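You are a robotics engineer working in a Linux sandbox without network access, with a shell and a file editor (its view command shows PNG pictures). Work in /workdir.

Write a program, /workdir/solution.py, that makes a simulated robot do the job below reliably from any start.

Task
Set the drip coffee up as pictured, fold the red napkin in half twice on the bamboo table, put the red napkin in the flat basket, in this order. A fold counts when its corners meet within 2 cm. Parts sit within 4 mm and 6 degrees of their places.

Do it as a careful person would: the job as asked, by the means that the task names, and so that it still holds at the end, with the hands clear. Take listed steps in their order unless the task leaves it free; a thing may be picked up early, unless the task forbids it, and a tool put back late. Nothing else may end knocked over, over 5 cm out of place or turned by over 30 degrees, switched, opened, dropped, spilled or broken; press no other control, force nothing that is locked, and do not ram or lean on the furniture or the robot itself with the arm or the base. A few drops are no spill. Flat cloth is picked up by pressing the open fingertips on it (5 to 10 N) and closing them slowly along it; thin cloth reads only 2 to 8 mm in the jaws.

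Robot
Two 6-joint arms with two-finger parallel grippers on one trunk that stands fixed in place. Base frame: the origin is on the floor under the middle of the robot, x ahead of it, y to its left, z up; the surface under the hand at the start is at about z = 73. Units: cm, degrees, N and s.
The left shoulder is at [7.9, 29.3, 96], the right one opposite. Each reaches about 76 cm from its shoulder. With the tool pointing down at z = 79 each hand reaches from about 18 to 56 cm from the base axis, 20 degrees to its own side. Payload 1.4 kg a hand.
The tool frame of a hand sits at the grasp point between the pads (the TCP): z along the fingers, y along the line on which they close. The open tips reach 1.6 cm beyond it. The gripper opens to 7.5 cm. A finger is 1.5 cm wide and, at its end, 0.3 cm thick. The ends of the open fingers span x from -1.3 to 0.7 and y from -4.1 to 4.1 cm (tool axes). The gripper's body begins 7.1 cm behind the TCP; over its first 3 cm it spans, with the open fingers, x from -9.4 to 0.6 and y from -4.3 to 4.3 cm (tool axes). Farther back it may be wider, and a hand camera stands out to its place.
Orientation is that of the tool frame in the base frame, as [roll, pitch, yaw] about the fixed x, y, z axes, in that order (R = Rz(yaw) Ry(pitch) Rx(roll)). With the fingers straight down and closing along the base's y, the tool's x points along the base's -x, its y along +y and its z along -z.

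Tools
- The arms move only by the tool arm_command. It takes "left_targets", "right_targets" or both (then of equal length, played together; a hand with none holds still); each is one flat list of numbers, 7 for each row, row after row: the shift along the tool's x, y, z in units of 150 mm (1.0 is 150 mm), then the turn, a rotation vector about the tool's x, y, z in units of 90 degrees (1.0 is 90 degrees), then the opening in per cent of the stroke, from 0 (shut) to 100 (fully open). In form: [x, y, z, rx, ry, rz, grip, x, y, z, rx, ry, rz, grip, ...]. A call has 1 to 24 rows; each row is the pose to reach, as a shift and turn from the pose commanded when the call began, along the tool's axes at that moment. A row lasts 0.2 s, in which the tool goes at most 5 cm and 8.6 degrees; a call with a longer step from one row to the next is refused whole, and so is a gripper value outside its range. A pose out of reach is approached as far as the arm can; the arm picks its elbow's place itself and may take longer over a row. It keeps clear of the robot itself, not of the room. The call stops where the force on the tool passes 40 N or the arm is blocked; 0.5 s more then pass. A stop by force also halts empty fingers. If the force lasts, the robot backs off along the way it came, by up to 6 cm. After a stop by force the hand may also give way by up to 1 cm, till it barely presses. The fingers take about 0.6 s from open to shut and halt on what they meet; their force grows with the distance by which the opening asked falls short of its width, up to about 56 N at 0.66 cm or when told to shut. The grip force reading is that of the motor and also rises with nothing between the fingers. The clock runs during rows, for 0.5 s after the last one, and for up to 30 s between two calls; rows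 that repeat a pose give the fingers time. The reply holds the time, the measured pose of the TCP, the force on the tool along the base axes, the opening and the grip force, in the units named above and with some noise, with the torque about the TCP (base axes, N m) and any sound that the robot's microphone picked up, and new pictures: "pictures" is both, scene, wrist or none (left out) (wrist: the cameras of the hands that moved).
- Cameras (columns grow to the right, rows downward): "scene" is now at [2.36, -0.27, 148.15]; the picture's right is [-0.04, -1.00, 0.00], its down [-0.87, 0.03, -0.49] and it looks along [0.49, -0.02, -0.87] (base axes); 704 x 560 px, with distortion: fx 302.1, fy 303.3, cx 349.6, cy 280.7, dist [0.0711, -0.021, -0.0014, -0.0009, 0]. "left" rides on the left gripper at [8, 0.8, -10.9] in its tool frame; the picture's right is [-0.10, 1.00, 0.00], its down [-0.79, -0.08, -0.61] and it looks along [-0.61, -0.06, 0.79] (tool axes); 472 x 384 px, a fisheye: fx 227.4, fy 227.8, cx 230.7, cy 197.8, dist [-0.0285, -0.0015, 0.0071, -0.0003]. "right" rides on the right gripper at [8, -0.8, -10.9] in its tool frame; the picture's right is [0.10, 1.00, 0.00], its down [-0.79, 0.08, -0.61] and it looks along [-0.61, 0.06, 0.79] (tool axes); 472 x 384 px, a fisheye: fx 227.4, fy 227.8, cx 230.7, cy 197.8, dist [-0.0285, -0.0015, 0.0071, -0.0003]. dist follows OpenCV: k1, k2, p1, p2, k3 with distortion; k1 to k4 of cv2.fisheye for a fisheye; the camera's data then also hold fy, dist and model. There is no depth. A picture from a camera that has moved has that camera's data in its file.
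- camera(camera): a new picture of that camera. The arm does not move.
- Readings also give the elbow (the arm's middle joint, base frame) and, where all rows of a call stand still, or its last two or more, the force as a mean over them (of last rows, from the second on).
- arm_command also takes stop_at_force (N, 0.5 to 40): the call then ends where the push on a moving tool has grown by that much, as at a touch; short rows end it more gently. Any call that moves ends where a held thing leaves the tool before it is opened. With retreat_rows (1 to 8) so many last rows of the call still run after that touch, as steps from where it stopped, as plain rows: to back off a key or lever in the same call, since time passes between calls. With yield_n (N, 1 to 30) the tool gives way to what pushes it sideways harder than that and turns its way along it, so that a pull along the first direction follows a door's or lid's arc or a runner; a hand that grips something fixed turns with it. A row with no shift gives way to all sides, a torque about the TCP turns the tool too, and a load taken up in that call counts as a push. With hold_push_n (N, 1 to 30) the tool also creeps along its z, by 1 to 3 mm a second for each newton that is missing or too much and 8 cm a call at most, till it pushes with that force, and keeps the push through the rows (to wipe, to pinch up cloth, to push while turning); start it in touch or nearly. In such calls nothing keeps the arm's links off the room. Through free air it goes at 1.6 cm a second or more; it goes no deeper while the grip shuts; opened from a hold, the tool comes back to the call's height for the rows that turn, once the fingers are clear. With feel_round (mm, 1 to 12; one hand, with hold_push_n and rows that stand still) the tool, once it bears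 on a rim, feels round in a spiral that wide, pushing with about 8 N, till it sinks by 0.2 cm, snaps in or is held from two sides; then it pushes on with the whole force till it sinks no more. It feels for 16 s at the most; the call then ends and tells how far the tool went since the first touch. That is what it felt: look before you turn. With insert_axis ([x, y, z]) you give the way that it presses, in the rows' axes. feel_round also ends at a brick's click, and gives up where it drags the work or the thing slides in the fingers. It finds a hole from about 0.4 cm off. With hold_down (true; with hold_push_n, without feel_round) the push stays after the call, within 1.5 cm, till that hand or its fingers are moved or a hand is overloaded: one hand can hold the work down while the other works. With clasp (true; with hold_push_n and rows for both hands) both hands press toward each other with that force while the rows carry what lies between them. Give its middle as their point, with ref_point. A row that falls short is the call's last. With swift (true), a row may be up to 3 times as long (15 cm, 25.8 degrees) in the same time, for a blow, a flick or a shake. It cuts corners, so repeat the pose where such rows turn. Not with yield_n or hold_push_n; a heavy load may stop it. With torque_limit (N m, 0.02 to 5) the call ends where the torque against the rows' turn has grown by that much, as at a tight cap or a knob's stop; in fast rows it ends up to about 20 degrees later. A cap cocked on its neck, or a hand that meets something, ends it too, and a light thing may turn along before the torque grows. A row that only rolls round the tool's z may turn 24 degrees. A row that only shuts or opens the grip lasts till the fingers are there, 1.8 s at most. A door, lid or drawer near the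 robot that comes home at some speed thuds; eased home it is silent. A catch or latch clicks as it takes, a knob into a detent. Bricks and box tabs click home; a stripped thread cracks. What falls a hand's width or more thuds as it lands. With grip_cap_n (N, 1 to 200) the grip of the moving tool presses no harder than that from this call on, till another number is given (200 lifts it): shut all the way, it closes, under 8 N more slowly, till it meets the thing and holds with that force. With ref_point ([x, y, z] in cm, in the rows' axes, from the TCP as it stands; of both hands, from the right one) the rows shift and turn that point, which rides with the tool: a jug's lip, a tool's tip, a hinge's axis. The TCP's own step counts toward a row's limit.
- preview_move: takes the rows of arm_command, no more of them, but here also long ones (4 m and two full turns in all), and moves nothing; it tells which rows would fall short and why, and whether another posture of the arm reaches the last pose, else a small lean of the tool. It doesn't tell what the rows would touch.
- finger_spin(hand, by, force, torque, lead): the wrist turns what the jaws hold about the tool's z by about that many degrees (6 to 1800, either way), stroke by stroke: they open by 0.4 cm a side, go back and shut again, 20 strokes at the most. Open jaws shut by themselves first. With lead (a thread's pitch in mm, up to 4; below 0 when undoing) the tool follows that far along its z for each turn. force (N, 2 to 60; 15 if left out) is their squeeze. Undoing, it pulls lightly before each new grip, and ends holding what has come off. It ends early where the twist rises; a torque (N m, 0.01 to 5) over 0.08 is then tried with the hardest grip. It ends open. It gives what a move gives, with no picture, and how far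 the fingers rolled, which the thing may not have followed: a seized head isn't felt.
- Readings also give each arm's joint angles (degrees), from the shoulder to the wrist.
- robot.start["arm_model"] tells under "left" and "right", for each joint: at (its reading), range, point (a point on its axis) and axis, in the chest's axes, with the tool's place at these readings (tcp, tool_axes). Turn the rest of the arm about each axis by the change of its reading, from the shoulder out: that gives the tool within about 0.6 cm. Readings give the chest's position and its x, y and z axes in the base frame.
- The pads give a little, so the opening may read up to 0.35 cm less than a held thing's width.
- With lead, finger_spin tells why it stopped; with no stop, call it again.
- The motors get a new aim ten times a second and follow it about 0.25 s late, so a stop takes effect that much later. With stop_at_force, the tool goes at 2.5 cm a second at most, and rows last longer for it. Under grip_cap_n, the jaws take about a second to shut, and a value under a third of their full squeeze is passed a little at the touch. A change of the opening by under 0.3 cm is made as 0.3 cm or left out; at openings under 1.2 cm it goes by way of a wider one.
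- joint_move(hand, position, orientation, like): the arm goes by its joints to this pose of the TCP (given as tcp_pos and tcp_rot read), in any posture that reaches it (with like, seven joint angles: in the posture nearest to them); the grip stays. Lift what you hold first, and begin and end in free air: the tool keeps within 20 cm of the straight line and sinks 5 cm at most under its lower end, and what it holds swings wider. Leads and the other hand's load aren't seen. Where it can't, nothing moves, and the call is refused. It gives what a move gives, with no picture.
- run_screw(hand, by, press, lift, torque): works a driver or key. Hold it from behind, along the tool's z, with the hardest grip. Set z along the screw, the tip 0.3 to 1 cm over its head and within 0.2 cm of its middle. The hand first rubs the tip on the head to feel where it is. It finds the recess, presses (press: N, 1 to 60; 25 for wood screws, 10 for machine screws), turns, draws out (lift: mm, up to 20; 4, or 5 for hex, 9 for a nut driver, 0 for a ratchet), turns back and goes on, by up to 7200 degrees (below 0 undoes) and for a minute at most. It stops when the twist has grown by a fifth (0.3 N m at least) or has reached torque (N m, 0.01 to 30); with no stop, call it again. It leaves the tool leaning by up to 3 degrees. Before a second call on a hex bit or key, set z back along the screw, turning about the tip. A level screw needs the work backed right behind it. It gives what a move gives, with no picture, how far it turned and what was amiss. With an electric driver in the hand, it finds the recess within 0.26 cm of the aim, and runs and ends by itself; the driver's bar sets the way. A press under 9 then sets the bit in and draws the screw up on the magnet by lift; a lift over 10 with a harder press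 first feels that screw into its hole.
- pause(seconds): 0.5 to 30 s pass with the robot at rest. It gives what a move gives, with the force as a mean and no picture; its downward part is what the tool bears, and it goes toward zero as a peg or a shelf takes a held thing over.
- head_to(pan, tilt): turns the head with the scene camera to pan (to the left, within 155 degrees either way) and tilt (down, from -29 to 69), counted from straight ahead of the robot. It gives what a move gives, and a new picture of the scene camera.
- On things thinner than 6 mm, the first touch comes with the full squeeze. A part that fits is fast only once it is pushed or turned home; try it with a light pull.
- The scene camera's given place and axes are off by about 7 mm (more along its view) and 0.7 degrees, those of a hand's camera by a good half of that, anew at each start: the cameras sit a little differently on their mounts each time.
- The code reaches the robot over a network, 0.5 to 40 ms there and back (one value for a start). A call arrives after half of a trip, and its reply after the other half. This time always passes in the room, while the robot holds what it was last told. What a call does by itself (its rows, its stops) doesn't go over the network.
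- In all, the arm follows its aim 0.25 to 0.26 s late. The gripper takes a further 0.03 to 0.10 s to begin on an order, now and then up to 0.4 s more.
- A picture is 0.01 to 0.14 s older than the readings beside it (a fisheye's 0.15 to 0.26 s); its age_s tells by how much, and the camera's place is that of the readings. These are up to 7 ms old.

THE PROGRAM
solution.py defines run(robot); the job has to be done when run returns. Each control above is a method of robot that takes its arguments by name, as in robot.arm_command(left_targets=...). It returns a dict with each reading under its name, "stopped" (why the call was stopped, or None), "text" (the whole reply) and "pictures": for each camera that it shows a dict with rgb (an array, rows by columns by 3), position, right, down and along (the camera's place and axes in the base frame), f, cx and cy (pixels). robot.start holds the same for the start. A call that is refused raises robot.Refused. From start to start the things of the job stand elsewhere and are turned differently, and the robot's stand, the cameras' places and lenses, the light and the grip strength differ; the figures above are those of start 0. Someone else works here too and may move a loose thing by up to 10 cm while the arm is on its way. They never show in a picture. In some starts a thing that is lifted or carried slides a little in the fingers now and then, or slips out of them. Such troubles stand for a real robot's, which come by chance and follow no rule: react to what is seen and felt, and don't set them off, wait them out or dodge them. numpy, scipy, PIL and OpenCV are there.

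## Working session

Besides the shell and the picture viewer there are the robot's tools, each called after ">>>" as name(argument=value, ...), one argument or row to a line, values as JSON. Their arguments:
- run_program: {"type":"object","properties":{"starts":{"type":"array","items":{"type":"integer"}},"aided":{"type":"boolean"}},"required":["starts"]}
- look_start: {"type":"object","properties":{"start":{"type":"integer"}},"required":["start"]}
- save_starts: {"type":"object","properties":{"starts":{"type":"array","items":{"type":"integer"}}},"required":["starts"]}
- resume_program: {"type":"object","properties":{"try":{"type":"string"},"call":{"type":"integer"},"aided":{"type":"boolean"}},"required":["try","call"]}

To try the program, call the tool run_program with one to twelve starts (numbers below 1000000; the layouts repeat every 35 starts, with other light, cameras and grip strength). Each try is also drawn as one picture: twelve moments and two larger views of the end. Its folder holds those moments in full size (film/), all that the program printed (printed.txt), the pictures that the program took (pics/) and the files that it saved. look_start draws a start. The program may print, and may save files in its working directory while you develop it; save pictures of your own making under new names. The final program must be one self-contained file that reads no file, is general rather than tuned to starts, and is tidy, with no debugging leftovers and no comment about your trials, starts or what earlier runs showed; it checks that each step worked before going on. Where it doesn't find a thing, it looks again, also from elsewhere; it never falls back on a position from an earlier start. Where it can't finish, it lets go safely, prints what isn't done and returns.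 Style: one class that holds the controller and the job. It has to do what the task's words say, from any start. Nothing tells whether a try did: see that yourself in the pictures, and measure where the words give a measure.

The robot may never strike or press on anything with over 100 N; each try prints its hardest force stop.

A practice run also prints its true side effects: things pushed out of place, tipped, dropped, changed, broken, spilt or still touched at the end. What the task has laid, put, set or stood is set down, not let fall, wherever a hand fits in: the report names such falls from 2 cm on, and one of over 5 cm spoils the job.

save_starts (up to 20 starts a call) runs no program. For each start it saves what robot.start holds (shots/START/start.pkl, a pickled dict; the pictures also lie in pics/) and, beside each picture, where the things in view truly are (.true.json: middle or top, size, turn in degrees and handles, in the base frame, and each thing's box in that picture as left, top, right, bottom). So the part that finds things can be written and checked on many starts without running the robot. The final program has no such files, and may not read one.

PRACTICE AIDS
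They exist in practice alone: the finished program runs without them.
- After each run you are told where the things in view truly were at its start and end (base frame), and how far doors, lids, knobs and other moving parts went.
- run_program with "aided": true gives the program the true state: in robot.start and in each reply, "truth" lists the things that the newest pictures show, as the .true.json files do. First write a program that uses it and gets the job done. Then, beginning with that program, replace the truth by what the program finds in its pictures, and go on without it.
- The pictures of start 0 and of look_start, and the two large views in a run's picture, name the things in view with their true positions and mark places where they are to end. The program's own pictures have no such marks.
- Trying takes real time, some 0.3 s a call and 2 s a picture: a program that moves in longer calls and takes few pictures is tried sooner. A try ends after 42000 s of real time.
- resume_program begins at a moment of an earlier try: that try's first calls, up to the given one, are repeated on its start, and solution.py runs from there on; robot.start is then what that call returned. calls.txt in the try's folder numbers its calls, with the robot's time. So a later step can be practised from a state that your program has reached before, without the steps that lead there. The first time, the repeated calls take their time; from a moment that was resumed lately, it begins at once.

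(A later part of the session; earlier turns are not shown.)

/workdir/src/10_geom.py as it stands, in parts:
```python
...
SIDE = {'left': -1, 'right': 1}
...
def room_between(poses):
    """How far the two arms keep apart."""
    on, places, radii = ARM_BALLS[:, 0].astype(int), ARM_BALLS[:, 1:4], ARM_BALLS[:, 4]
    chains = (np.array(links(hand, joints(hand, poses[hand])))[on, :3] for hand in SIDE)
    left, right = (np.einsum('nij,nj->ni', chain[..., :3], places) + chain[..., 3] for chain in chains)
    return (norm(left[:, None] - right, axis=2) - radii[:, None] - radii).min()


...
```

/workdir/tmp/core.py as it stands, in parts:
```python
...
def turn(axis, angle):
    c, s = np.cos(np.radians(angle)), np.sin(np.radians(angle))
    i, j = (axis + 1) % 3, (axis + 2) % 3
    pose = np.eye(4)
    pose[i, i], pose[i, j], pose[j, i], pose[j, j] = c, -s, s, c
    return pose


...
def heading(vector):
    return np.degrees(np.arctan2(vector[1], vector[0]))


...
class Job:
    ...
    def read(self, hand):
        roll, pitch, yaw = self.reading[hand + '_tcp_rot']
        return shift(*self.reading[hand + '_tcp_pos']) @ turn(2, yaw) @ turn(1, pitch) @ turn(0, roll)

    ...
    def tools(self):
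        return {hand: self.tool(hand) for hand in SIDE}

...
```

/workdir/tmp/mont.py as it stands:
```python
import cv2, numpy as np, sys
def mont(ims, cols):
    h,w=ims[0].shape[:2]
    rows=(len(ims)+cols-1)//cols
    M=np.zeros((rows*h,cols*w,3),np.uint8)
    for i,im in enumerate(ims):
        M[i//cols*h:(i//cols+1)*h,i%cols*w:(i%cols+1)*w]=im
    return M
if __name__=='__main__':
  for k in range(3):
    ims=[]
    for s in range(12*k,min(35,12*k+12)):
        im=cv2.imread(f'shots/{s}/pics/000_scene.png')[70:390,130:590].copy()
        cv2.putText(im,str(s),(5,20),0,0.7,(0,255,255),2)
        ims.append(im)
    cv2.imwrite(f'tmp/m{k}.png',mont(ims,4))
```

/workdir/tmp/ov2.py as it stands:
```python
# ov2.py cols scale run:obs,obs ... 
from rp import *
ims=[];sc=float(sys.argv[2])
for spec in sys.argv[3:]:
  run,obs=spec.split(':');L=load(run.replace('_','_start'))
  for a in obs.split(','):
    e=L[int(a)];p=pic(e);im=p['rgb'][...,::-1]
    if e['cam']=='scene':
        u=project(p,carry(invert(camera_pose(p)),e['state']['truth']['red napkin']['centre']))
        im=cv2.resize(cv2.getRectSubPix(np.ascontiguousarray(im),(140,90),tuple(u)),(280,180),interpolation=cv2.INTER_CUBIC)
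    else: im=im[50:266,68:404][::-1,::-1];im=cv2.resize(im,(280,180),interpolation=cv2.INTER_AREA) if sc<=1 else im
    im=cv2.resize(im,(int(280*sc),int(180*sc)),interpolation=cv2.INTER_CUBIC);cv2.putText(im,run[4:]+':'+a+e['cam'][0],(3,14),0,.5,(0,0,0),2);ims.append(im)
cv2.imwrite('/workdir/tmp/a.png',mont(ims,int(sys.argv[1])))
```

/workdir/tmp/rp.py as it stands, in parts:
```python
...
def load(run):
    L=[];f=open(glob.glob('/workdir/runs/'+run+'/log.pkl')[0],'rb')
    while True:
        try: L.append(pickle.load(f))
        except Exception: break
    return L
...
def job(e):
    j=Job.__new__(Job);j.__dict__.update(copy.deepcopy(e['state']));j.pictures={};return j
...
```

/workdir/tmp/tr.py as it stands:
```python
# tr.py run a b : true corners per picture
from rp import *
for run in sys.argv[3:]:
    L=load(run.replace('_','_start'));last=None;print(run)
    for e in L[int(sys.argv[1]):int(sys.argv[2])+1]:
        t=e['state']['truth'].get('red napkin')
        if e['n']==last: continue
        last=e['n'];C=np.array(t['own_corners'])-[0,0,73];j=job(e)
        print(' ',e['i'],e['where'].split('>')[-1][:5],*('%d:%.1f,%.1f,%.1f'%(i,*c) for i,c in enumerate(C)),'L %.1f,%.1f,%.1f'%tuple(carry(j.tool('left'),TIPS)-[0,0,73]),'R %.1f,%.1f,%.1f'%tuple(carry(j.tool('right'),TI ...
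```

View /workdir/tmp/a.png

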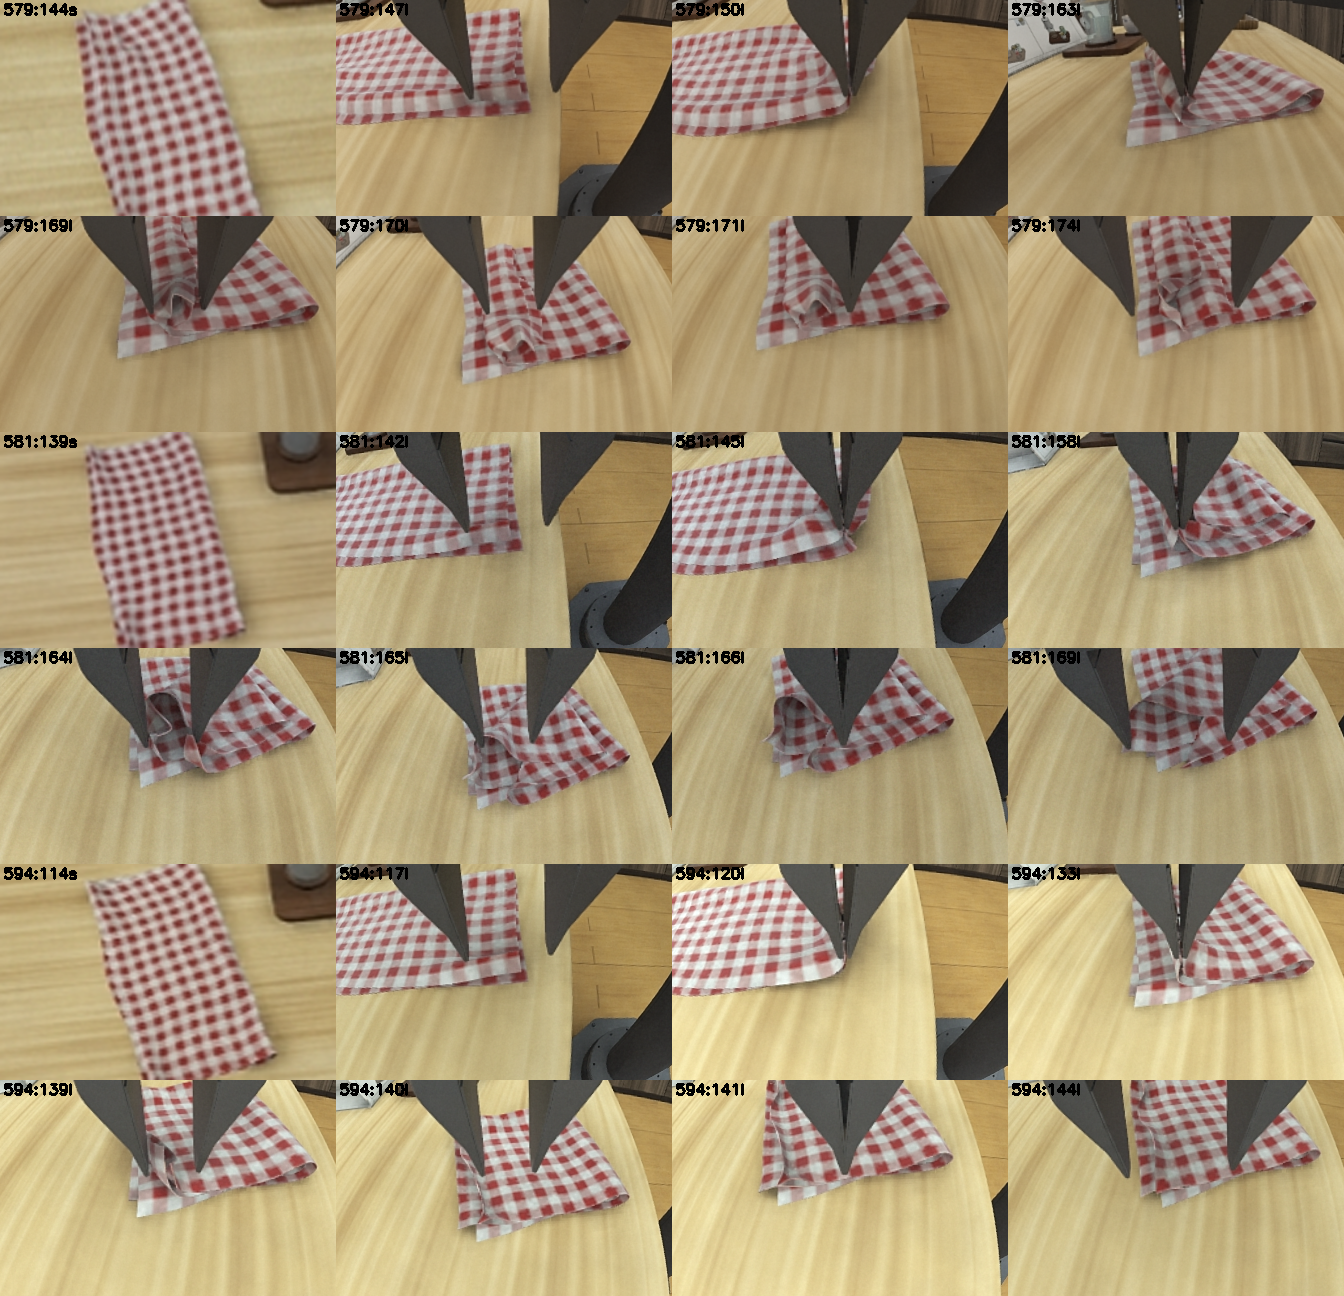

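```bash
cd /workdir; ls runs | sed 's/_start/ /' | awk '{a[$1]=a[$1]" "$2} END{for(k in a) print k a[k]}' | sort | tail -18
```

```text
015 41 47 49 56
016 35 36 38 43 45 46 48 52 53 54 55 57
017 41
018 76 77 78 93 96 99
019 111 117 126 128 131 138
020 146 152 161 163 166 173
021 175 177 186 190 194 195 207
022 216 219 222 227 233 243
023 251 254 257 261 262 268 278
024 14
025 14
026 14
027 286 289 292 296 303 313 321
028 327 338 348 356 362 373 383
029 391 397 408 418 429 432 443
030 426 453 461 464 467 471 478
031 496 499 502 506 513 523 531 537
032 560 561 563 566 569 572 579 581 586 594
```

```bash
cd /workdir && for s in 563 566 594; do grep -a '^#' runs/032_start$s/out.txt | awk '{split($4,a,">"); k=substr(a[1],1,6); if(k ~ /first|secon|stow/ && k!=last){printf "%s %s %s %s | ", k,$1,$2,$3; last=k}; e=$1" "$2" "$3} END{print e}'; done; for s in 531 496; do tail -3 runs/031_start$s/out.txt | head -1 | cut -c1-50;  grep -a '^#' runs/031_start$s/out.txt | tail -1 | cut -c1-40; done; grep -a '^#' runs/032_start563/out.txt | awk '{split($1,n,"#"); if (n[2]>128 && $1!=p) printf "%s %s %s %s; ", $1,$2,$3,substr($4,length($4)-8); p=$1}' | cut -c1-3800
```

```text
first_ #113 t244 w866 | second #151 t332 w1438 | stow #209 t456 w2328 | #231 t512 w2727
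first_ #150 t356 w1389 | second #185 t437 w1930 | stow #242 t561 w2822 | #265 t618 w3266
first_ #113 t233 w851 | second #142 t303 w1318 | stow #199 t422 w2222 | #221 t476 w2644
  obs69 s  ser:96 phi:79 lid:98 tea:86 pre:84 pot:
#104 t233 w1548 survey>park>travel r 20 
  obs68 s  ser:96 phi:80 lid:98 tea:82 pre:84 pot:
#102 t234 w1616 survey>park>travel r 20 
#130 t282 w1114 fold>lead; #132 t290 w1174 fold>lead; #134 t297 w1236 fold>lead; #135 t299 w1257 fold>lead; #136 t302 w1281 fold>lead; #137 t304 w1307 fold>lead; #138 t305 w1315 ign>nudge; #139 t306 w1321 ign>nudge; #140 t308 w1334 en_toward; #141 t309 w1341 fold>lead; #142 t311 w1344 irst_fold; #143 t313 w1350 fold>lead; #144 t316 w1365 ld>stroke; #145 t319 w1397 ld>stroke; #146 t321 w1413 roke>rise; #149 t325 w1423 tire>lead; #150 t327 w1428 tire>lead; #151 t332 w1438 rk>travel; #152 t336 w1449 rk>travel; #155 t344 w1467 ch>travel; #156 t346 w1472 old>pinch; #157 t347 w1477 old>pinch; #158 t348 w1478 nch>nudge; #159 t351 w1495 nch>press; #160 t352 w1506 nch>press; #161 t354 w1517 nch>press; #162 t355 w1523 d>pressed; #163 t359 w1558 old>pinch; #164 t361 w1575 inch>rise; #166 t363 w1599 cond_fold; #168 t370 w1658 ch>travel; #169 t372 w1676 old>pinch; #170 t374 w1692 old>pinch; #171 t377 w1718 nch>press; #172 t378 w1734 nch>press; #173 t379 w1747 d>pressed; #174 t383 w1800 old>pinch; #175 t385 w1821 inch>rise; #177 t392 w1899 fold>lead; #178 t395 w1929 fold>lead; #179 t398 w1954 fold>lead; #180 t400 w1976 fold>lead; #181 t401 w1990 fold>lead; #182 t402 w1998 ign>nudge; #183 t403 w2004 ign>nudge; #184 t404 w2018 en_toward; #185 t406 w2040 tire>lead; #186 t409 w2059 tire>lead; #187 t411 w2079 fold>lead; #188 t412 w2095 en_toward; #189 t414 w2112 fold>lead; #190 t416 w2115 ld>smooth; #191 t418 w2120 ld>smooth; #192 t420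 w2138 th>stroke; #193 t424 w2186 th>stroke; #194 t426 w2203 roke>rise; #196 t429 w2210 tire>lead; #197 t431 w2215 tire>lead; #198 t434 w2220 fold>lead; #199 t435 w2223 ld>smooth; #200 t437 w2229 ld>smooth; #201 t438 w2230 ign>nudge; #202 t438 w2233 ign>nudge; #203 t441 w2256 th>stroke; #204 t445 w2292 th>stroke; #205 t447 w2306 roke>rise; #207 t450 w2316 tire>lead; #208 t452 w2320 tire>lead; #209 t456 w2328 rk>travel; #210 t461 w2338 rk>travel; #212 t463 w2344 ch>travel; #214 t469 w2359 ch>travel; #215 t471 w2364 tow>pinch; #216 t473 w2369 tow>pinch; #217 t475 w2379 nch>press; #218 t477 w2389 nch>press; #219 t478 w2404 nch>press; #220 t479 w2412 d>pressed; #221 t484 w2468 tow>pinch; #222 t486 w2490 inch>rise; #225 t494 w2587 stow>lead; #226 t498 w2627 stow>lead; #227 t501 w2659 stow>lead; #228 t504 w2683 stow>lead; #229 t505 w2700 en_toward; #230 t508 w2718 stow>lead; #231 t512 w2727 rk>travel; 
```

```bash
cd /workdir
cat > tmp/sm.py <<'E'
# sm.py RUN [tags]: per start, offsets (along, out, z) in the packet's own frame: 0-3, 1-2, 2-3
from rp import *
for d in sorted(glob.glob('/workdir/runs/'+sys.argv[1]+'*')):
    L=load(d.split('/')[-1]);o=open(d+'/out.txt').read();k=d.split('start')[-1];print(k,o.split('\n')[0][:90],o.split('\n')[-4][14:70] if 'Traceback' in o else '')
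    S={}
    for e in L:
        t=e['state']['truth'].get('red napkin');w=e['where'].split('>')
        if not t or t['lies_open']>.9: continue
        if 'survey' in w and 'recover' not in w: S.setdefault({'sec':'F1','sto':'F2','sur':'END'}.get(w[0][:3],w[0][:3]),e)
        elif w[0].startswith('second') and w[-1].startswith('open') and e['cam']=='left': S.setdefault('opn',e)
        elif w[0].startswith('second') and 'smooth' in w and w[-1]=='rise' and e['cam']=='left': S.setdefault('smo',e)
        elif w[0]=='stow' and w[-1]=='rise': S['pin']=e
    for tag,e in S.items():
        if len(sys.argv)>2 and tag not in sys.argv[2:]: continue
        t=e['state']['truth']['red napkin'];C=np.array(t['own_corners']);f=lambda v:'%4.1f,%4.1f,%4.1f'%tuple(v@R)
        a=heading(C[3]-C[2]) if tag=='F1' else heading((C[3]+C[0])/2-t['centre'])-45;R=turn(2,a)[:3,:3]
        print('   %-3s#%d a%3.0f 0-3 %s | 1-2 %s'%(tag,e['i'],a,f(C[0]-C[3]),f(C[1]-C[2])),'' if tag=='F1' else '| 2-3 %s MAX %.1f xy %.1f'%(f(C[2]-C[3]),norm(C[:,None]-C,axis=2).max(),norm(C[:,None,:2]-C[:,:2],axis=2).max()))
E
python3 tmp/sm.py 032_start5[69][346] F1 opn smo F2 pin END;python3 tmp/sm.py 032_start5[678][19] F1 opn smo ; python3 tmp/sm.py 031 F1 smo END
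```

```text
563 {'comb1': 1.5, 'z3': 11} 
   F1 #122 a 17 0-3 -0.6, 1.4, 0.1 | 1-2  0.1, 0.4, 0.0 
   opn#147 a 27 0-3 -0.6, 2.2, 0.3 | 1-2  2.0,-1.5, 2.6 | 2-3 -3.7, 1.2, 1.5 MAX 4.7 xy 3.8
   smo#152 a 31 0-3 -0.5, 2.3, 0.0 | 1-2  2.1,-0.3,-0.9 | 2-3 -0.6, 1.4, 1.2 MAX 2.3 xy 2.3
   F2 #159 a 36 0-3 -0.5, 2.2, 0.0 | 1-2  1.9,-0.6,-1.0 | 2-3 -0.4, 1.8, 1.2 MAX 2.3 xy 2.3
   pin#165 a 38 0-3 -0.2, 1.8, 0.0 | 1-2  2.1,-0.1,-1.2 | 2-3 -0.3, 1.0, 1.3 MAX 2.4 xy 2.2
   END#172 a-14 0-3  0.2, 1.2, 0.0 | 1-2  1.7, 0.1,-1.1 | 2-3 -0.4, 3.3, 1.1 MAX 3.7 xy 3.7
566 {'z3': 19} 
   F1 #153 a  7 0-3  0.9,-0.1, 0.6 | 1-2  1.9, 1.1, 0.3 
   opn#178 a 14 0-3  1.0, 0.8, 0.0 | 1-2  2.1, 1.3, 1.0 | 2-3 -2.3,-1.1, 2.1 MAX 4.4 xy 3.8
   smo#183 a 15 0-3  1.0, 0.9, 0.0 | 1-2 -0.2, 1.7,-0.4 | 2-3  1.4,-1.0, 1.2 MAX 2.3 xy 1.9
   F2 #190 a 14 0-3  1.1, 1.0, 0.0 | 1-2 -0.2, 1.7,-0.4 | 2-3  1.5,-0.8, 1.2 MAX 2.2 xy 1.8
   pin#196 a  7 0-3  1.2, 0.9, 0.1 | 1-2 -0.5, 1.7,-0.3 | 2-3  2.0,-0.6, 1.1 MAX 2.4 xy 2.1
   END#203 a-25 0-3  2.7, 1.1, 0.0 | 1-2 -0.8, 0.7,-0.5 | 2-3  0.8, 3.6, 0.5 MAX 4.3 xy 4.3
594 {'z3': 11} 
   F1 #114 a 12 0-3 -0.5, 0.6, 0.5 | 1-2  0.5,-0.7, 0.2 
   opn#139 a 19 0-3 -0.4, 1.4, 0.0 | 1-2  0.3,-0.6, 0.8 | 2-3 -3.0, 0.2, 3.3 MAX 5.0 xy 3.0
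   smo#144 a 22 0-3 -0.6, 1.9, 0.0 | 1-2  1.2,-0.2,-0.2 | 2-3 -0.4, 1.0, 0.5 MAX 2.0 xy 2.0
   F2 #151 a 25 0-3 -0.6, 2.3, 0.0 | 1-2  1.1,-0.2,-0.2 | 2-3 -0.3, 1.4, 0.5 MAX 2.3 xy 2.3
   pin#157 a 28 0-3 -0.6, 2.3, 0.0 | 1-2  1.1,-0.1,-0.3 | 2-3 -0.3, 1.2, 0.5 MAX 2.3 xy 2.3
   END#164 a -4 0-3  1.6, 1.6, 0.0 | 1-2  1.4,-0.9,-0.3 | 2-3  1.4, 0.7, 0.8 MAX 2.8 xy 2.7
561 {'low1': 0.8} 
   F1 #114 a 14 0-3  0.5,-0.7, 0.5 | 1-2  0.9,-1.3, 0.1 
   opn#139 a 13 0-3 -0.3, 1.1, 0.4 | 1-2  8.2, 3.1, 2.3 | 2-3 -10.4,-4.4, 0.3 MAX 11.6 xy 11.6
   smo#144 a 15 0-3 -0.4, 1.4, 0.0 | 1-2 10.0, 5.0, 1.7 | 2-3 -10.5,-4.3, 0.3 MAX 11.7 xy 11.7
569 {'low1': 0.8, 'z3': 11} the fingers did not catch the napkin
   F1 #120 a 10 0-3 -0.4,-0.3, 0.5 | 1-2  0.5,-1.4, 0.2 
579 {'low1': 1.2, 'z3': 19} 
   F1 #144 a 11 0-3  0.2,-1.2, 0.5 | 1-2  0.6,-1.1, 0.2 
   opn#169 a 16 0-3 -0.0, 1.4, 0.0 | 1-2  0.6, 0.6, 0.2 | 2-3 -5.3,-0.5, 2.4 MAX 6.1 xy 5.6
   smo#174 a 18 0-3 -0.0, 1.6, 0.0 | 1-2  4.4,-0.8, 2.6 | 2-3 -7.4,-0.0, 0.6 MAX 7.6 xy 7.5
581 {'low1': 1.2, 'follow': 0.25} 
   F1 #139 a  8 0-3 -0.0,-0.3, 0.7 | 1-2  0.8,-0.8, 0.2 
   opn#164 a 11 0-3 -0.7, 1.5, 0.0 | 1-2  2.1, 0.6, 0.9 | 2-3 -4.3,-0.4, 2.6 MAX 5.1 xy 4.4
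   smo#169 a 12 0-3 -0.8, 1.5, 0.0 | 1-2  4.1,-1.9, 0.0 | 2-3 -2.4, 1.8, 0.8 MAX 4.5 xy 4.5
496 {} 
   F1 #34 a 11 0-3  1.0,-2.5, 0.1 | 1-2  2.3,-2.0, 0.0 
   smo#63 a 14 0-3 -0.2,-0.7, 0.2 | 1-2 -0.4,-1.6, 0.4 | 2-3 -1.0, 0.9, 0.2 MAX 1.8 xy 1.8
   END#68 a 12 0-3 -0.2,-0.6, 0.3 | 1-2 -0.6,-1.5, 0.1 | 2-3 -0.5, 1.2, 0.0 MAX 1.9 xy 1.8
499 {} 
   F1 #34 a  6 0-3  0.4, 0.2, 0.1 | 1-2  1.6,-2.2, 0.1 
   smo#64 a  9 0-3  1.4, 0.2, 0.0 | 1-2 -1.0, 0.2, 0.2 | 2-3  3.9,-3.8, 1.8 MAX 5.7 xy 5.4
   END#69 a  9 0-3  1.4, 0.2, 0.0 | 1-2 -0.8, 0.0, 0.6 | 2-3  4.1,-3.9, 0.3 MAX 5.6 xy 5.6
502 {'deep2': 3.0, 'gap2': 5} 
   F1 #34 a 12 0-3  0.4,-2.1, 0.2 | 1-2  0.2,-1.4, 0.1 
   smo#63 a 14 0-3  0.2,-1.2, 0.1 | 1-2  0.5,-0.8, 0.8 | 2-3  0.0, 0.9, 0.2 MAX 2.1 xy 2.1
   END#68 a 11 0-3  0.2,-1.2, 0.1 | 1-2  0.6,-0.8, 0.9 | 2-3 -0.2, 1.1, 0.2 MAX 2.2 xy 2.2
506 {'theta': 25} the arms did not get to where they were sent
   F1 #34 a 23 0-3  0.0,-4.9, 0.9 | 1-2  1.8,-5.0, 0.1 
   smo#64 a 26 0-3  0.2,-4.6, 0.1 | 1-2 -2.1,-5.9, 0.6 | 2-3  0.9, 0.8, 0.5 MAX 6.3 xy 6.2
513 {'gap1': 5.2, 'deep1': 5.8} the fingers did not catch the napkin
   F1 #34 a  8 0-3 -0.5,-5.5, 0.1 | 1-2  1.0,-5.7, 0.1 
523 {'roll4': 1} 
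   F1 #34 a  5 0-3 -0.7,-0.1, 0.2 | 1-2  1.6,-1.2, 0.1 
   smo#63 a  3 0-3  0.3, 0.3, 0.1 | 1-2  2.9,-5.5,-0.1 | 2-3  0.5,-0.1, 0.1 MAX 6.6 xy 6.6
   END#68 a -4 0-3  0.3, 0.5, 0.1 | 1-2  2.9,-5.9, 0.0 | 2-3  0.4,-0.2, 0.1 MAX 7.3 xy 7.3
531 {'deep1': 5.1, 'gap1': 4.4, 'fore2': 0} 
   F1 #34 a 13 0-3  0.8,-2.0, 0.3 | 1-2  1.1,-0.6, 0.1 
   smo#64 a 13 0-3  0.7,-0.4, 0.1 | 1-2  0.4, 0.4,-0.3 | 2-3  0.2,-0.6, 0.4 MAX 0.8 xy 0.8
   END#69 a 16 0-3  0.5,-0.1, 0.0 | 1-2  0.3, 0.4,-0.3 | 2-3  0.1,-0.3, 0.4 MAX 0.6 xy 0.5
537 {'force2': 4, 'roll4': 4} 
   F1 #34 a 12 0-3  0.8,-2.0, 0.2 | 1-2  0.7,-1.0, 0.1 
   smo#64 a 14 0-3  0.4,-1.0, 0.1 | 1-2  1.1,-1.2,-0.6 | 2-3 -0.4, 1.5, 0.6 MAX 2.7 xy 2.7
   END#69 a 13 0-3  0.2,-0.8, 0.1 | 1-2  1.1,-1.3,-0.3 | 2-3 -0.6, 1.8, 0.3 MAX 2.7 xy 2.7
```

```bash
cd /workdir && for s in 566 594 563; do n=$(python3 tmp/sm.py 032_start$s F1 | grep -o '#[0-9]*' | tr -d '#'); python3 tmp/tr.py $((n-24)) $n 032_$s | tail -14 | cut -c1-150; grep -a 'hem\|^@ pressed' runs/032_start$s/out.txt | sed -n 5,14p | cut -c1-110; done
```

```text
032_566
  129 pinch 0:29.3,23.1,0.1 1:29.8,-7.2,0.1 2:60.2,-7.3,0.1 3:59.6,23.0,0.1 L 29.6,21.0,1.2 R 31.5,-5.6,1.2
  131 press 0:29.3,23.1,0.1 1:29.8,-7.2,0.1 2:60.2,-7.3,0.1 3:59.6,23.0,0.1 L 30.2,21.0,-0.3 R 31.1,-5.3,0.0
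  133 pinch 0:32.7,23.0,0.1 1:32.6,-6.6,0.1 2:59.3,-7.4,0.1 3:59.2,22.9,0.1 L 32.3,20.8,-0.4 R 32.9,-4.8,0.0
  135 rise 0:32.6,23.3,1.9 1:32.6,-6.8,1.3 2:59.4,-7.4,0.1 3:59.2,22.9,0.1 L 32.1,21.0,1.4 R 32.9,-5.0,1.2
  137 lead 0:38.3,24.0,30.7 1:38.2,-6.0,29.3 2:39.0,-5.3,2.8 3:36.3,22.5,3.8 L 38.1,21.9,29.5 R 38.8,-4.5,29.5
  139 lead 0:57.3,12.4,31.9 1:28.3,6.0,29.6 2:28.9,7.2,2.8 3:58.4,12.1,4.6 L 55.5,12.1,29.6 R 29.4,6.4,29.8
  141 lead 0:61.1,-5.9,12.9 1:31.9,-12.6,10.9 2:30.3,3.8,0.1 3:60.5,6.5,0.1 L 59.5,-6.2,10.5 R 33.3,-11.8,10.9
  143 lead 0:62.8,-2.5,8.2 1:33.3,-7.0,8.5 2:30.4,3.5,0.1 3:60.5,6.8,0.1 L 62.3,-3.6,8.4 R 34.5,-6.1,8.7
  145 lead 0:62.0,3.1,5.0 1:32.3,-1.1,5.1 2:30.4,3.5,0.1 3:60.5,6.8,0.1 L 61.9,1.7,4.9 R 33.3,-0.2,5.3
  147 lead 0:61.1,3.5,2.6 1:31.8,1.0,2.0 2:30.4,3.5,0.1 3:60.5,6.9,0.1 L 61.1,3.9,1.4 R 32.7,1.9,2.4
  149 open_ 0:61.4,6.9,0.7 1:32.3,4.7,0.4 2:30.5,3.4,0.1 3:60.5,6.9,0.1 L 62.2,4.5,2.1 R 31.0,1.9,2.0
  151 lead 0:61.4,6.9,0.7 1:32.3,4.7,0.4 2:30.5,3.4,0.1 3:60.5,6.9,0.1 L 61.5,5.6,7.5 R 31.5,3.2,7.8
  153 surve 0:61.4,6.9,0.7 1:32.3,4.7,0.4 2:30.5,3.4,0.1 3:60.5,6.9,0.1 L 21.9,41.0,25.3 R 21.8,-40.8,25.5
    hem l 1.5 from [28.58 22.78] by [ 0.2 -0.2  0. ]
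    hem r 1.5 from [30.22 -6.43] by [-0.   -0.08  0.  ]
@ pressed l obs 132 miss [ 0.23 -0.09] z -0.33 roll -3.1 [0. 7. 0.]
@ pressed r obs 132 miss [0.01 0.03] z 0.01 roll 0.8 [0. 7. 0.]
    hem l 6 from [57.69 10.44] by [ 5.05 -2.63  0.  ]
    hem r 6 from [28.05  4.14] by [ 2.35 -0.2   0.  ]
    hem l 3.0 from [62.74  7.82] by [ 0.53 -0.81  0.  ]
    hem r 3.0 from [30.4   3.94] by [ 0.04 -0.13  0.  ]
    hem l 1.5 from [63.27  7.01] by [-0.54 -0.38  0.  ]
    hem r 1.5 from [30.45  3.81] by [-0.04  0.07  0.  ]
032_594
  90 pinch 0:34.6,31.8,0.1 1:34.3,1.5,0.1 2:64.7,0.7,0.1 3:64.9,30.9,0.1 L 36.4,29.6,1.4 R 36.0,2.3,1.6
  92 press 0:34.6,31.8,0.1 1:34.3,1.5,0.1 2:64.7,0.7,0.1 3:64.9,30.9,0.1 L 36.2,29.8,-0.4 R 35.6,2.5,-0.0
  94 pinch 0:38.1,31.7,0.1 1:37.3,2.4,0.1 2:63.9,0.7,0.1 3:64.4,30.9,0.1 L 38.2,29.7,-0.5 R 37.5,3.3,-0.1
  96 rise 0:37.8,31.8,1.6 1:37.2,2.0,0.4 2:63.9,0.7,0.1 3:64.4,30.9,0.1 L 38.0,29.7,1.2 R 37.4,2.9,0.4
  98 lead 0:43.6,31.7,29.7 1:42.8,2.1,29.2 2:43.7,1.0,3.0 3:43.9,30.8,2.6 L 43.8,30.0,29.6 R 43.1,2.6,29.4
  100 lead 0:61.9,20.4,30.5 1:33.8,14.3,29.1 2:32.1,13.5,3.5 3:60.9,21.6,3.0 L 60.2,20.2,28.9 R 34.8,14.3,29.6
  102 lead 0:66.4,2.1,12.8 1:37.6,-3.7,11.1 2:33.1,10.9,0.1 3:62.6,17.8,0.1 L 64.4,1.6,10.8 R 38.5,-3.7,11.1
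  104 lead 0:65.0,6.2,9.5 1:36.0,0.2,8.4 2:33.1,10.9,0.1 3:62.6,17.7,0.1 L 62.8,5.9,8.6 R 37.0,0.2,8.6
  106 lead 0:63.8,12.7,6.0 1:34.7,6.3,5.0 2:33.1,11.0,0.1 3:62.6,17.5,0.1 L 61.8,12.0,5.1 R 35.5,6.4,5.3
  108 lead 0:63.2,14.9,2.7 1:34.2,8.5,2.1 2:33.0,11.1,0.1 3:62.6,17.5,0.1 L 61.1,14.4,1.6 R 35.0,8.6,2.4
  110 open_ 0:62.0,18.0,0.6 1:33.6,10.4,0.3 2:33.0,11.0,0.1 3:62.6,17.5,0.1 L 61.2,14.9,2.1 R 34.1,9.0,1.7
  112 lead 0:62.0,18.0,0.6 1:33.6,10.4,0.3 2:33.0,11.0,0.1 3:62.6,17.5,0.1 L 61.0,15.8,7.7 R 34.5,9.8,7.6
  114 surve 0:62.0,18.0,0.6 1:33.6,10.4,0.3 2:33.0,11.0,0.1 3:62.6,17.5,0.1 L 21.9,41.1,25.4 R 21.6,-40.9,25.3
    hem l 1.5 from [35.24 31.24] by [-0.02 -0.01  0.  ]
    hem r 1.5 from [34.77  1.44] by [-0.01 -0.    0.  ]
@ pressed l obs 93 miss [-0.12  0.11] z -0.43 roll 1.7 [0. 7. 0.]
@ pressed r obs 93 miss [-0.1  -0.03] z -0.04 roll 1.4 [0. 7. 0.]
    hem l 6 from [62.69 18.57] by [-0.45 -1.61  0.  ]
    hem r 6 from [33.05 12.27] by [ 0.58 -1.78  0.  ]
    hem l 3.0 from [62.24 16.96] by [0.11 0.1  0.  ]
    hem r 3.0 from [33.63 10.49] by [-0.17  0.16  0.  ]
    hem l 1.5 from [62.34 17.06] by [-0.17  0.09  0.  ]
    hem r 1.5 from [33.46 10.65] by [-0.21  0.22  0.  ]
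032_563
  98 lead 0:42.7,32.9,29.7 1:43.3,3.2,29.1 2:42.4,2.1,3.0 3:42.0,31.2,2.6 L 42.0,31.1,29.6 R 42.6,4.3,29.5
  100 lead 0:61.5,19.6,30.1 1:33.0,12.7,29.2 2:31.6,12.5,3.1 3:60.9,19.2,2.7 L 59.3,18.8,29.7 R 33.4,13.1,29.6
  102 lead 0:65.3,1.0,11.0 1:36.6,-4.9,10.6 2:31.9,11.2,0.1 3:61.5,17.1,0.1 L 63.1,0.5,10.5 R 36.8,-4.7,10.9
  104 lead 0:63.1,6.4,8.9 1:34.4,0.3,8.3 2:31.7,11.7,0.1 3:61.6,16.7,0.1 L 60.6,5.5,8.2 R 34.6,0.5,8.6
  106 lead 0:62.0,12.0,5.6 1:33.0,6.9,4.8 2:31.7,11.7,0.1 3:61.6,16.7,0.1 L 59.5,11.2,4.9 R 33.2,7.2,5.1
  108 lead 0:61.7,13.9,2.8 1:32.6,8.7,1.9 2:31.7,11.7,0.1 3:61.6,16.7,0.1 L 59.1,13.3,2.1 R 32.6,9.2,2.3
  110 open_ 0:61.1,16.2,1.9 1:32.2,11.0,0.3 2:31.7,11.7,0.1 3:61.6,16.7,0.1 L 58.9,14.2,1.6 R 32.0,9.8,1.9
  112 lead 0:60.8,17.5,0.6 1:32.2,11.0,0.3 2:31.7,11.7,0.1 3:61.6,16.7,0.1 L 59.7,12.2,1.9 R 32.5,8.0,1.8
  114 strok 0:61.3,17.9,0.2 1:32.7,11.4,0.3 2:32.3,12.2,0.1 3:62.1,16.6,0.1 L 61.2,11.8,0.1 R 33.3,8.6,0.3
  116 strok 0:61.7,21.0,0.2 1:33.5,13.2,0.0 2:33.2,12.4,0.1 3:62.5,19.8,0.1 L 62.5,12.9,0.0 R 34.1,11.0,0.3
  118 rise 0:60.6,22.1,0.2 1:32.9,12.4,0.1 2:32.9,12.0,0.1 3:61.6,20.9,0.1 L 61.0,14.3,0.8 R 33.5,10.4,2.0
  120 lead 0:60.6,22.1,0.2 1:32.9,12.4,0.1 2:32.9,12.0,0.1 3:61.6,20.9,0.1 L 59.0,15.0,7.7 R 32.1,10.4,7.5
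  122 surve 0:60.6,22.1,0.2 1:32.9,12.4,0.1 2:32.9,12.0,0.1 3:61.6,20.9,0.1 L 21.9,41.0,25.4 R 21.8,-40.9,25.2
    hem l 1.5 from [33.37 32.18] by [-0.01  0.08  0.  ]
    hem r 1.5 from [34.44  2.37] by [-0. -0.  0.]
@ pressed l obs 93 miss [-0.16 -0.03] z 0.25 roll 0.6 [0. 7. 0.]
@ pressed r obs 93 miss [0.18 0.01] z -0.09 roll 1.2 [0. 7. 0.]
    hem l 6 from [61.49 17.36] by [-1.44 -0.9   0.  ]
    hem r 6 from [31.85 11.06] by [-0.52 -0.17  0.  ]
    hem l 3.0 from [60.05 16.46] by [ 0.   -0.09  0.  ]
    hem r 3.0 from [31.33 10.89] by [-0.29  0.55  0.  ]
    hem l 1.5 from [60.05 16.37] by [ 0.05 -0.07  0.  ]
    hem r 1.5 from [31.04 11.44] by [-0.07  0.15  0.  ]
```

```bash
cd /workdir && cat tmp/rp.py | head -24; grep -n 'ARM_BALLS' -B3 -A12 src/10_geom.py | sed -n 1,60p; cat > tmp/q.py <<'E'
from rp import *
for s in (561,563,566,569,579,581,594):
    L=load('032_start%d'%s);o=''
    for e in L:
        w=e['where']
        if w.startswith('second') and e['cam']=='right' and ('pinch' in w or 'lead' in w) :
            j=job(e);o+=' %s%.1f/%.1f F%.0f'%(w.split('>')[-1][:2],room_between(j.tools()),room_between({h:j.read(h) for h in SIDE}),j.reading['left_force'][1])
    print(s,o)
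E
python3 tmp/q.py
```

```text
import pickle,cv2,numpy as np,sys,glob,copy
sys.path.insert(0,'/workdir/tmp')
import core as c
from core import *
from mont import mont
from shapefit import drawfit,NM
np.set_printoptions(precision=2,suppress=True,linewidth=170)
def load(run):
    L=[];f=open(glob.glob('/workdir/runs/'+run+'/log.pkl')[0],'rb')
    while True:
        try: L.append(pickle.load(f))
        except Exception: break
    return L
def pic(e): return dict(e['pic'],rgb=cv2.imdecode(e['png'],1))
def job(e):
    j=Job.__new__(Job);j.__dict__.update(copy.deepcopy(e['state']));j.pictures={};return j
def show(j,cam,sc=2,names=None):
    p=j.pictures[cam];P={n:j.pose(n) for n in j.anchor}
    return drawfit(p,p['rgb'],j.eye(cam),P,sc,names)
def crop(j,cam,name,im,sc,half=110,z=3):
    u=project(j.pictures[cam],carry(invert(j.eye(cam))@j.pose(name),[0,0,z]))
    x,y=int(u[0]*sc),int(u[1]*sc);h=int(half*sc)
    im=cv2.copyMakeBorder(im,h,h,h,h,0);return im[max(y,0):max(y,0)+2*h,max(x,0):max(x,0)+2*h]
if __name__=='__main__':
104-# The robot keeps balls of these radii round its wrist, gripper, fingers and camera clear of itself.
105-GUARD = np.array([6.5, 8.5, 8.8, 7, 4.4])
106-# An arm's shape as balls: the link that each rides on, its place there and its radius.
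107:ARM_BALLS = np.array([[1, 0, 0, 22, 6.5], [2, 2, 0, 5, 7.5], [2, 11, 0, 6, 5.5], [2, 19, 0, 6, 5.3], [3, 1, 0, 0.5, 5.2],
108-                      [4, 0, 0, 6, 4.3], [4, 0, 0, 0, 4], [6, -4.4, 0, -15, 3.8], [6, -2, 0, -1.5, 2.2],
109-                      *([6, x, y, -7.5, 2.8] for x in (-2, -7) for y in (-3.5, 0, 3.5)),
110-                      [6, 9, 0, -12.4, 2.4], [6, 4, 0, -13, 1.5]])
111-
112-
113-def room_between(poses):
114-    """How far the two arms keep apart."""
115:    on, places, radii = ARM_BALLS[:, 0].astype(int), ARM_BALLS[:, 1:4], ARM_BALLS[:, 4]
116-    chains = (np.array(links(hand, joints(hand, poses[hand])))[on, :3] for hand in SIDE)
117-    left, right = (np.einsum('nij,nj->ni', chain[..., :3], places) + chain[..., 3] for chain in chains)
118-    return (norm(left[:, None] - right, axis=2) - radii[:, None] - radii).min()
119-
120-
121-def body_room(hand, q):
122-    """How far the wrist and the hand keep from the robot's own cross beam and shoulder post."""
123-    chain = links(hand, q)
124-    points = np.vstack([chain[3][:3, 3], chain[4][:3, 3], carry(chain[6], [[-4.4, 0, -9], [-2, 0, -3], [7, 0, -11]])])
125-    beam = norm(np.maximum(abs(points - [0, 0, 83.2]) - [15, 42.5, 0.45], 0), axis=1)
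126-    post = np.hypot(norm(points[:, :2] - [6, -30 * SIDE[hand]], axis=1) - 4, np.maximum(abs(points[:, 2] - 92) - 7, 0))
127-    return (np.minimum(beam, post) - GUARD).min()
561  tr7.4/7.4 F-0 pi2.7/3.0 F0 pi0.7/1.0 F-1 pr0.1/0.2 F-0 pi-0.7/-0.5 F-1 ri-0.7/-0.5 F-0 le2.5/2.2 F0 le1.6/1.0 F-0 le2.0/1.2 F0 le1.8/0.9 F0 le1.8/0.9 F-1 le2.4/1.2 F-0 le9.2/8.2 F-1
563  tr6.7/6.7 F-0 pi1.9/1.8 F-0 pi0.6/0.3 F-1 pr0.4/-0.2 F-0 pi0.0/-0.4 F1 ri-0.0/-0.4 F-0 le1.8/1.7 F-0 le1.9/2.0 F0 le2.0/2.3 F-1 le1.6/2.0 F1 le1.6/1.9 F-0 le2.6/3.0 F0 le10.4/10.4 F-1
566  tr8.7/10.1 F-1 pi3.0/4.5 F0 pi0.5/2.0 F-0 pr-0.7/0.7 F-0 pi-1.2/0.2 F0 ri-1.1/0.7 F1 le1.4/3.2 F-0 le1.4/3.0 F-0 le2.1/3.7 F0 le1.4/3.0 F0 le1.4/2.9 F0 le1.8/3.2 F-1 le4.3/6.8 F-0
569  tr6.0/5.6 F0 pi1.6/1.0 F-1 pi0.5/-0.3 F-0 pr0.1/-0.8 F3 pi0.4/-0.4 F4 ri0.3/-0.5 F3
579  tr5.9/5.5 F1 pi1.4/0.6 F0 pi-0.0/-1.2 F0 pr-0.1/-1.4 F-0 pi-0.2/-1.4 F0 ri-0.3/-1.5 F1 le1.8/1.1 F-0 le1.9/1.5 F-1 le2.0/1.6 F0 le1.7/1.5 F-1 le1.7/1.4 F-1 le2.6/2.7 F0 le6.6/6.2 F0
581  tr6.5/6.3 F-1 pi1.1/1.0 F-0 pi-0.0/0.2 F1 pr-0.5/-0.0 F5 pi-0.3/0.3 F5 ri-0.2/0.3 F4 le1.7/1.8 F-0 le1.6/1.8 F1 le2.0/2.5 F0 le2.3/2.7 F-1 le2.1/2.3 F-0 le3.0/3.1 F-0 le11.6/12.5 F-1
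594  tr6.9/6.5 F-0 pi2.3/2.2 F-1 pi0.4/0.3 F-1 pr-0.1/-0.1 F-1 pi-0.6/-0.8 F-0 ri-0.6/-0.8 F-1 le2.0/1.4 F-0 le1.5/0.6 F-1 le1.6/0.7 F1 le1.9/1.0 F-0 le1.7/0.9 F0 le2.2/2.0 F0 le9.9/9.5 F-1
```

```bash
cd /workdir && for d in runs/031* runs/032*; do echo -n "${d:5:3}_${d:14} "; grep -a '^#' $d/out.txt | awk '$4 ~ /pinch>rise/ || ($4 ~ /second_fold>lead/ && !seen[$5]++) || ($4 ~ /stow>lead/ && !s2++) {for(i=1;i<=NF;i++) if($i=="gap") printf "%s%s%s %s/%s  ", substr($4,1,2), substr($4,length($4)-3,1), $5,$(i+1),$(i+2)} END{print ""}'; done; grep -a 'hem' runs/032_start561/out.txt | sed -n 13,18p; python3 tmp/ov2.py 3 1.6 032_561:115,116,117,118,119,120
```

```text
031_496 sell 0.96/46.3  selr 0.3/52.8  
031_499 sell 0.24/58.0  selr 0.0/44.6  
031_502 sell 0.24/51.0  selr 0.2/58.1  
031_506 sell 0.17/51.3  selr 1.01/48.7  
031_513 
031_523 sell 0.27/9.5  selr 0.0/41.3  
031_531 sell 0.18/52.6  selr 1.15/32.1  
031_537 sell 0.24/18.3  selr 0.95/58.2  
032_560 
032_561 firl 0.17/57.7  firr 0.2/35.7  serl 0.93/51.4  serr 0.25/36.0  sell 0.93/51.4  selr 0.25/36.1  strr 0.3/37.1  stlr 0.3/36.2  
032_563 firl 0.19/58.5  firr 0.19/35.6  serl 0.22/57.8  serr 0.9/34.5  sell 0.22/58.5  selr 0.9/34.8  strr 0.47/36.4  stlr 0.47/35.0  
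032_566 firl 0.19/52.6  firr 0.19/32.9  serl 0.22/53.0  serr 0.87/30.3  sell 0.22/52.8  selr 0.9/30.7  strr 0.25/31.4  stlr 0.25/32.3  
032_569 firl 0.19/58.3  firr 0.19/35.1  serl 0.2/57.6  serr 0.0/43.7  
032_572 
032_579 firl 0.18/52.7  firr 0.2/32.4  serl 0.21/53.0  serr 0.92/32.8  sell 0.21/53.4  selr 0.92/32.8  strr 0.32/32.5  stlr 0.32/32.3  
032_581 firl 0.2/56.9  firr 0.2/35.3  serl 0.16/55.5  serr 1.17/34.2  sell 0.16/54.9  selr 0.0/43.7  strr 0.2/34.5  stlr 0.2/34.4  
032_586 
032_594 firl 0.19/57.6  firr 0.19/35.2  serl 0.22/51.7  serr 0.26/36.0  sell 0.22/51.5  selr 0.26/35.5  strr 0.29/37.8  stlr 0.29/38.3  
    hem l 5 from [34.4  1. ] by [-0.09 -2.13  0.  ]
    hem l 2.5 from [34.31 -1.13] by [-0.34  0.33  0.  ]
    hem l 1.5 from [33.97 -0.8 ] by [-0.11  0.04  0.  ]
    hem r 5 from [ 37.2 -12.6] by [-1.    1.06  0.  ]
    hem r 2.5 from [ 36.2  -11.54] by [-0.06  0.15  0.  ]
    hem r 1.5 from [ 36.15 -11.39] by [-0.09  0.03  0.  ]
```

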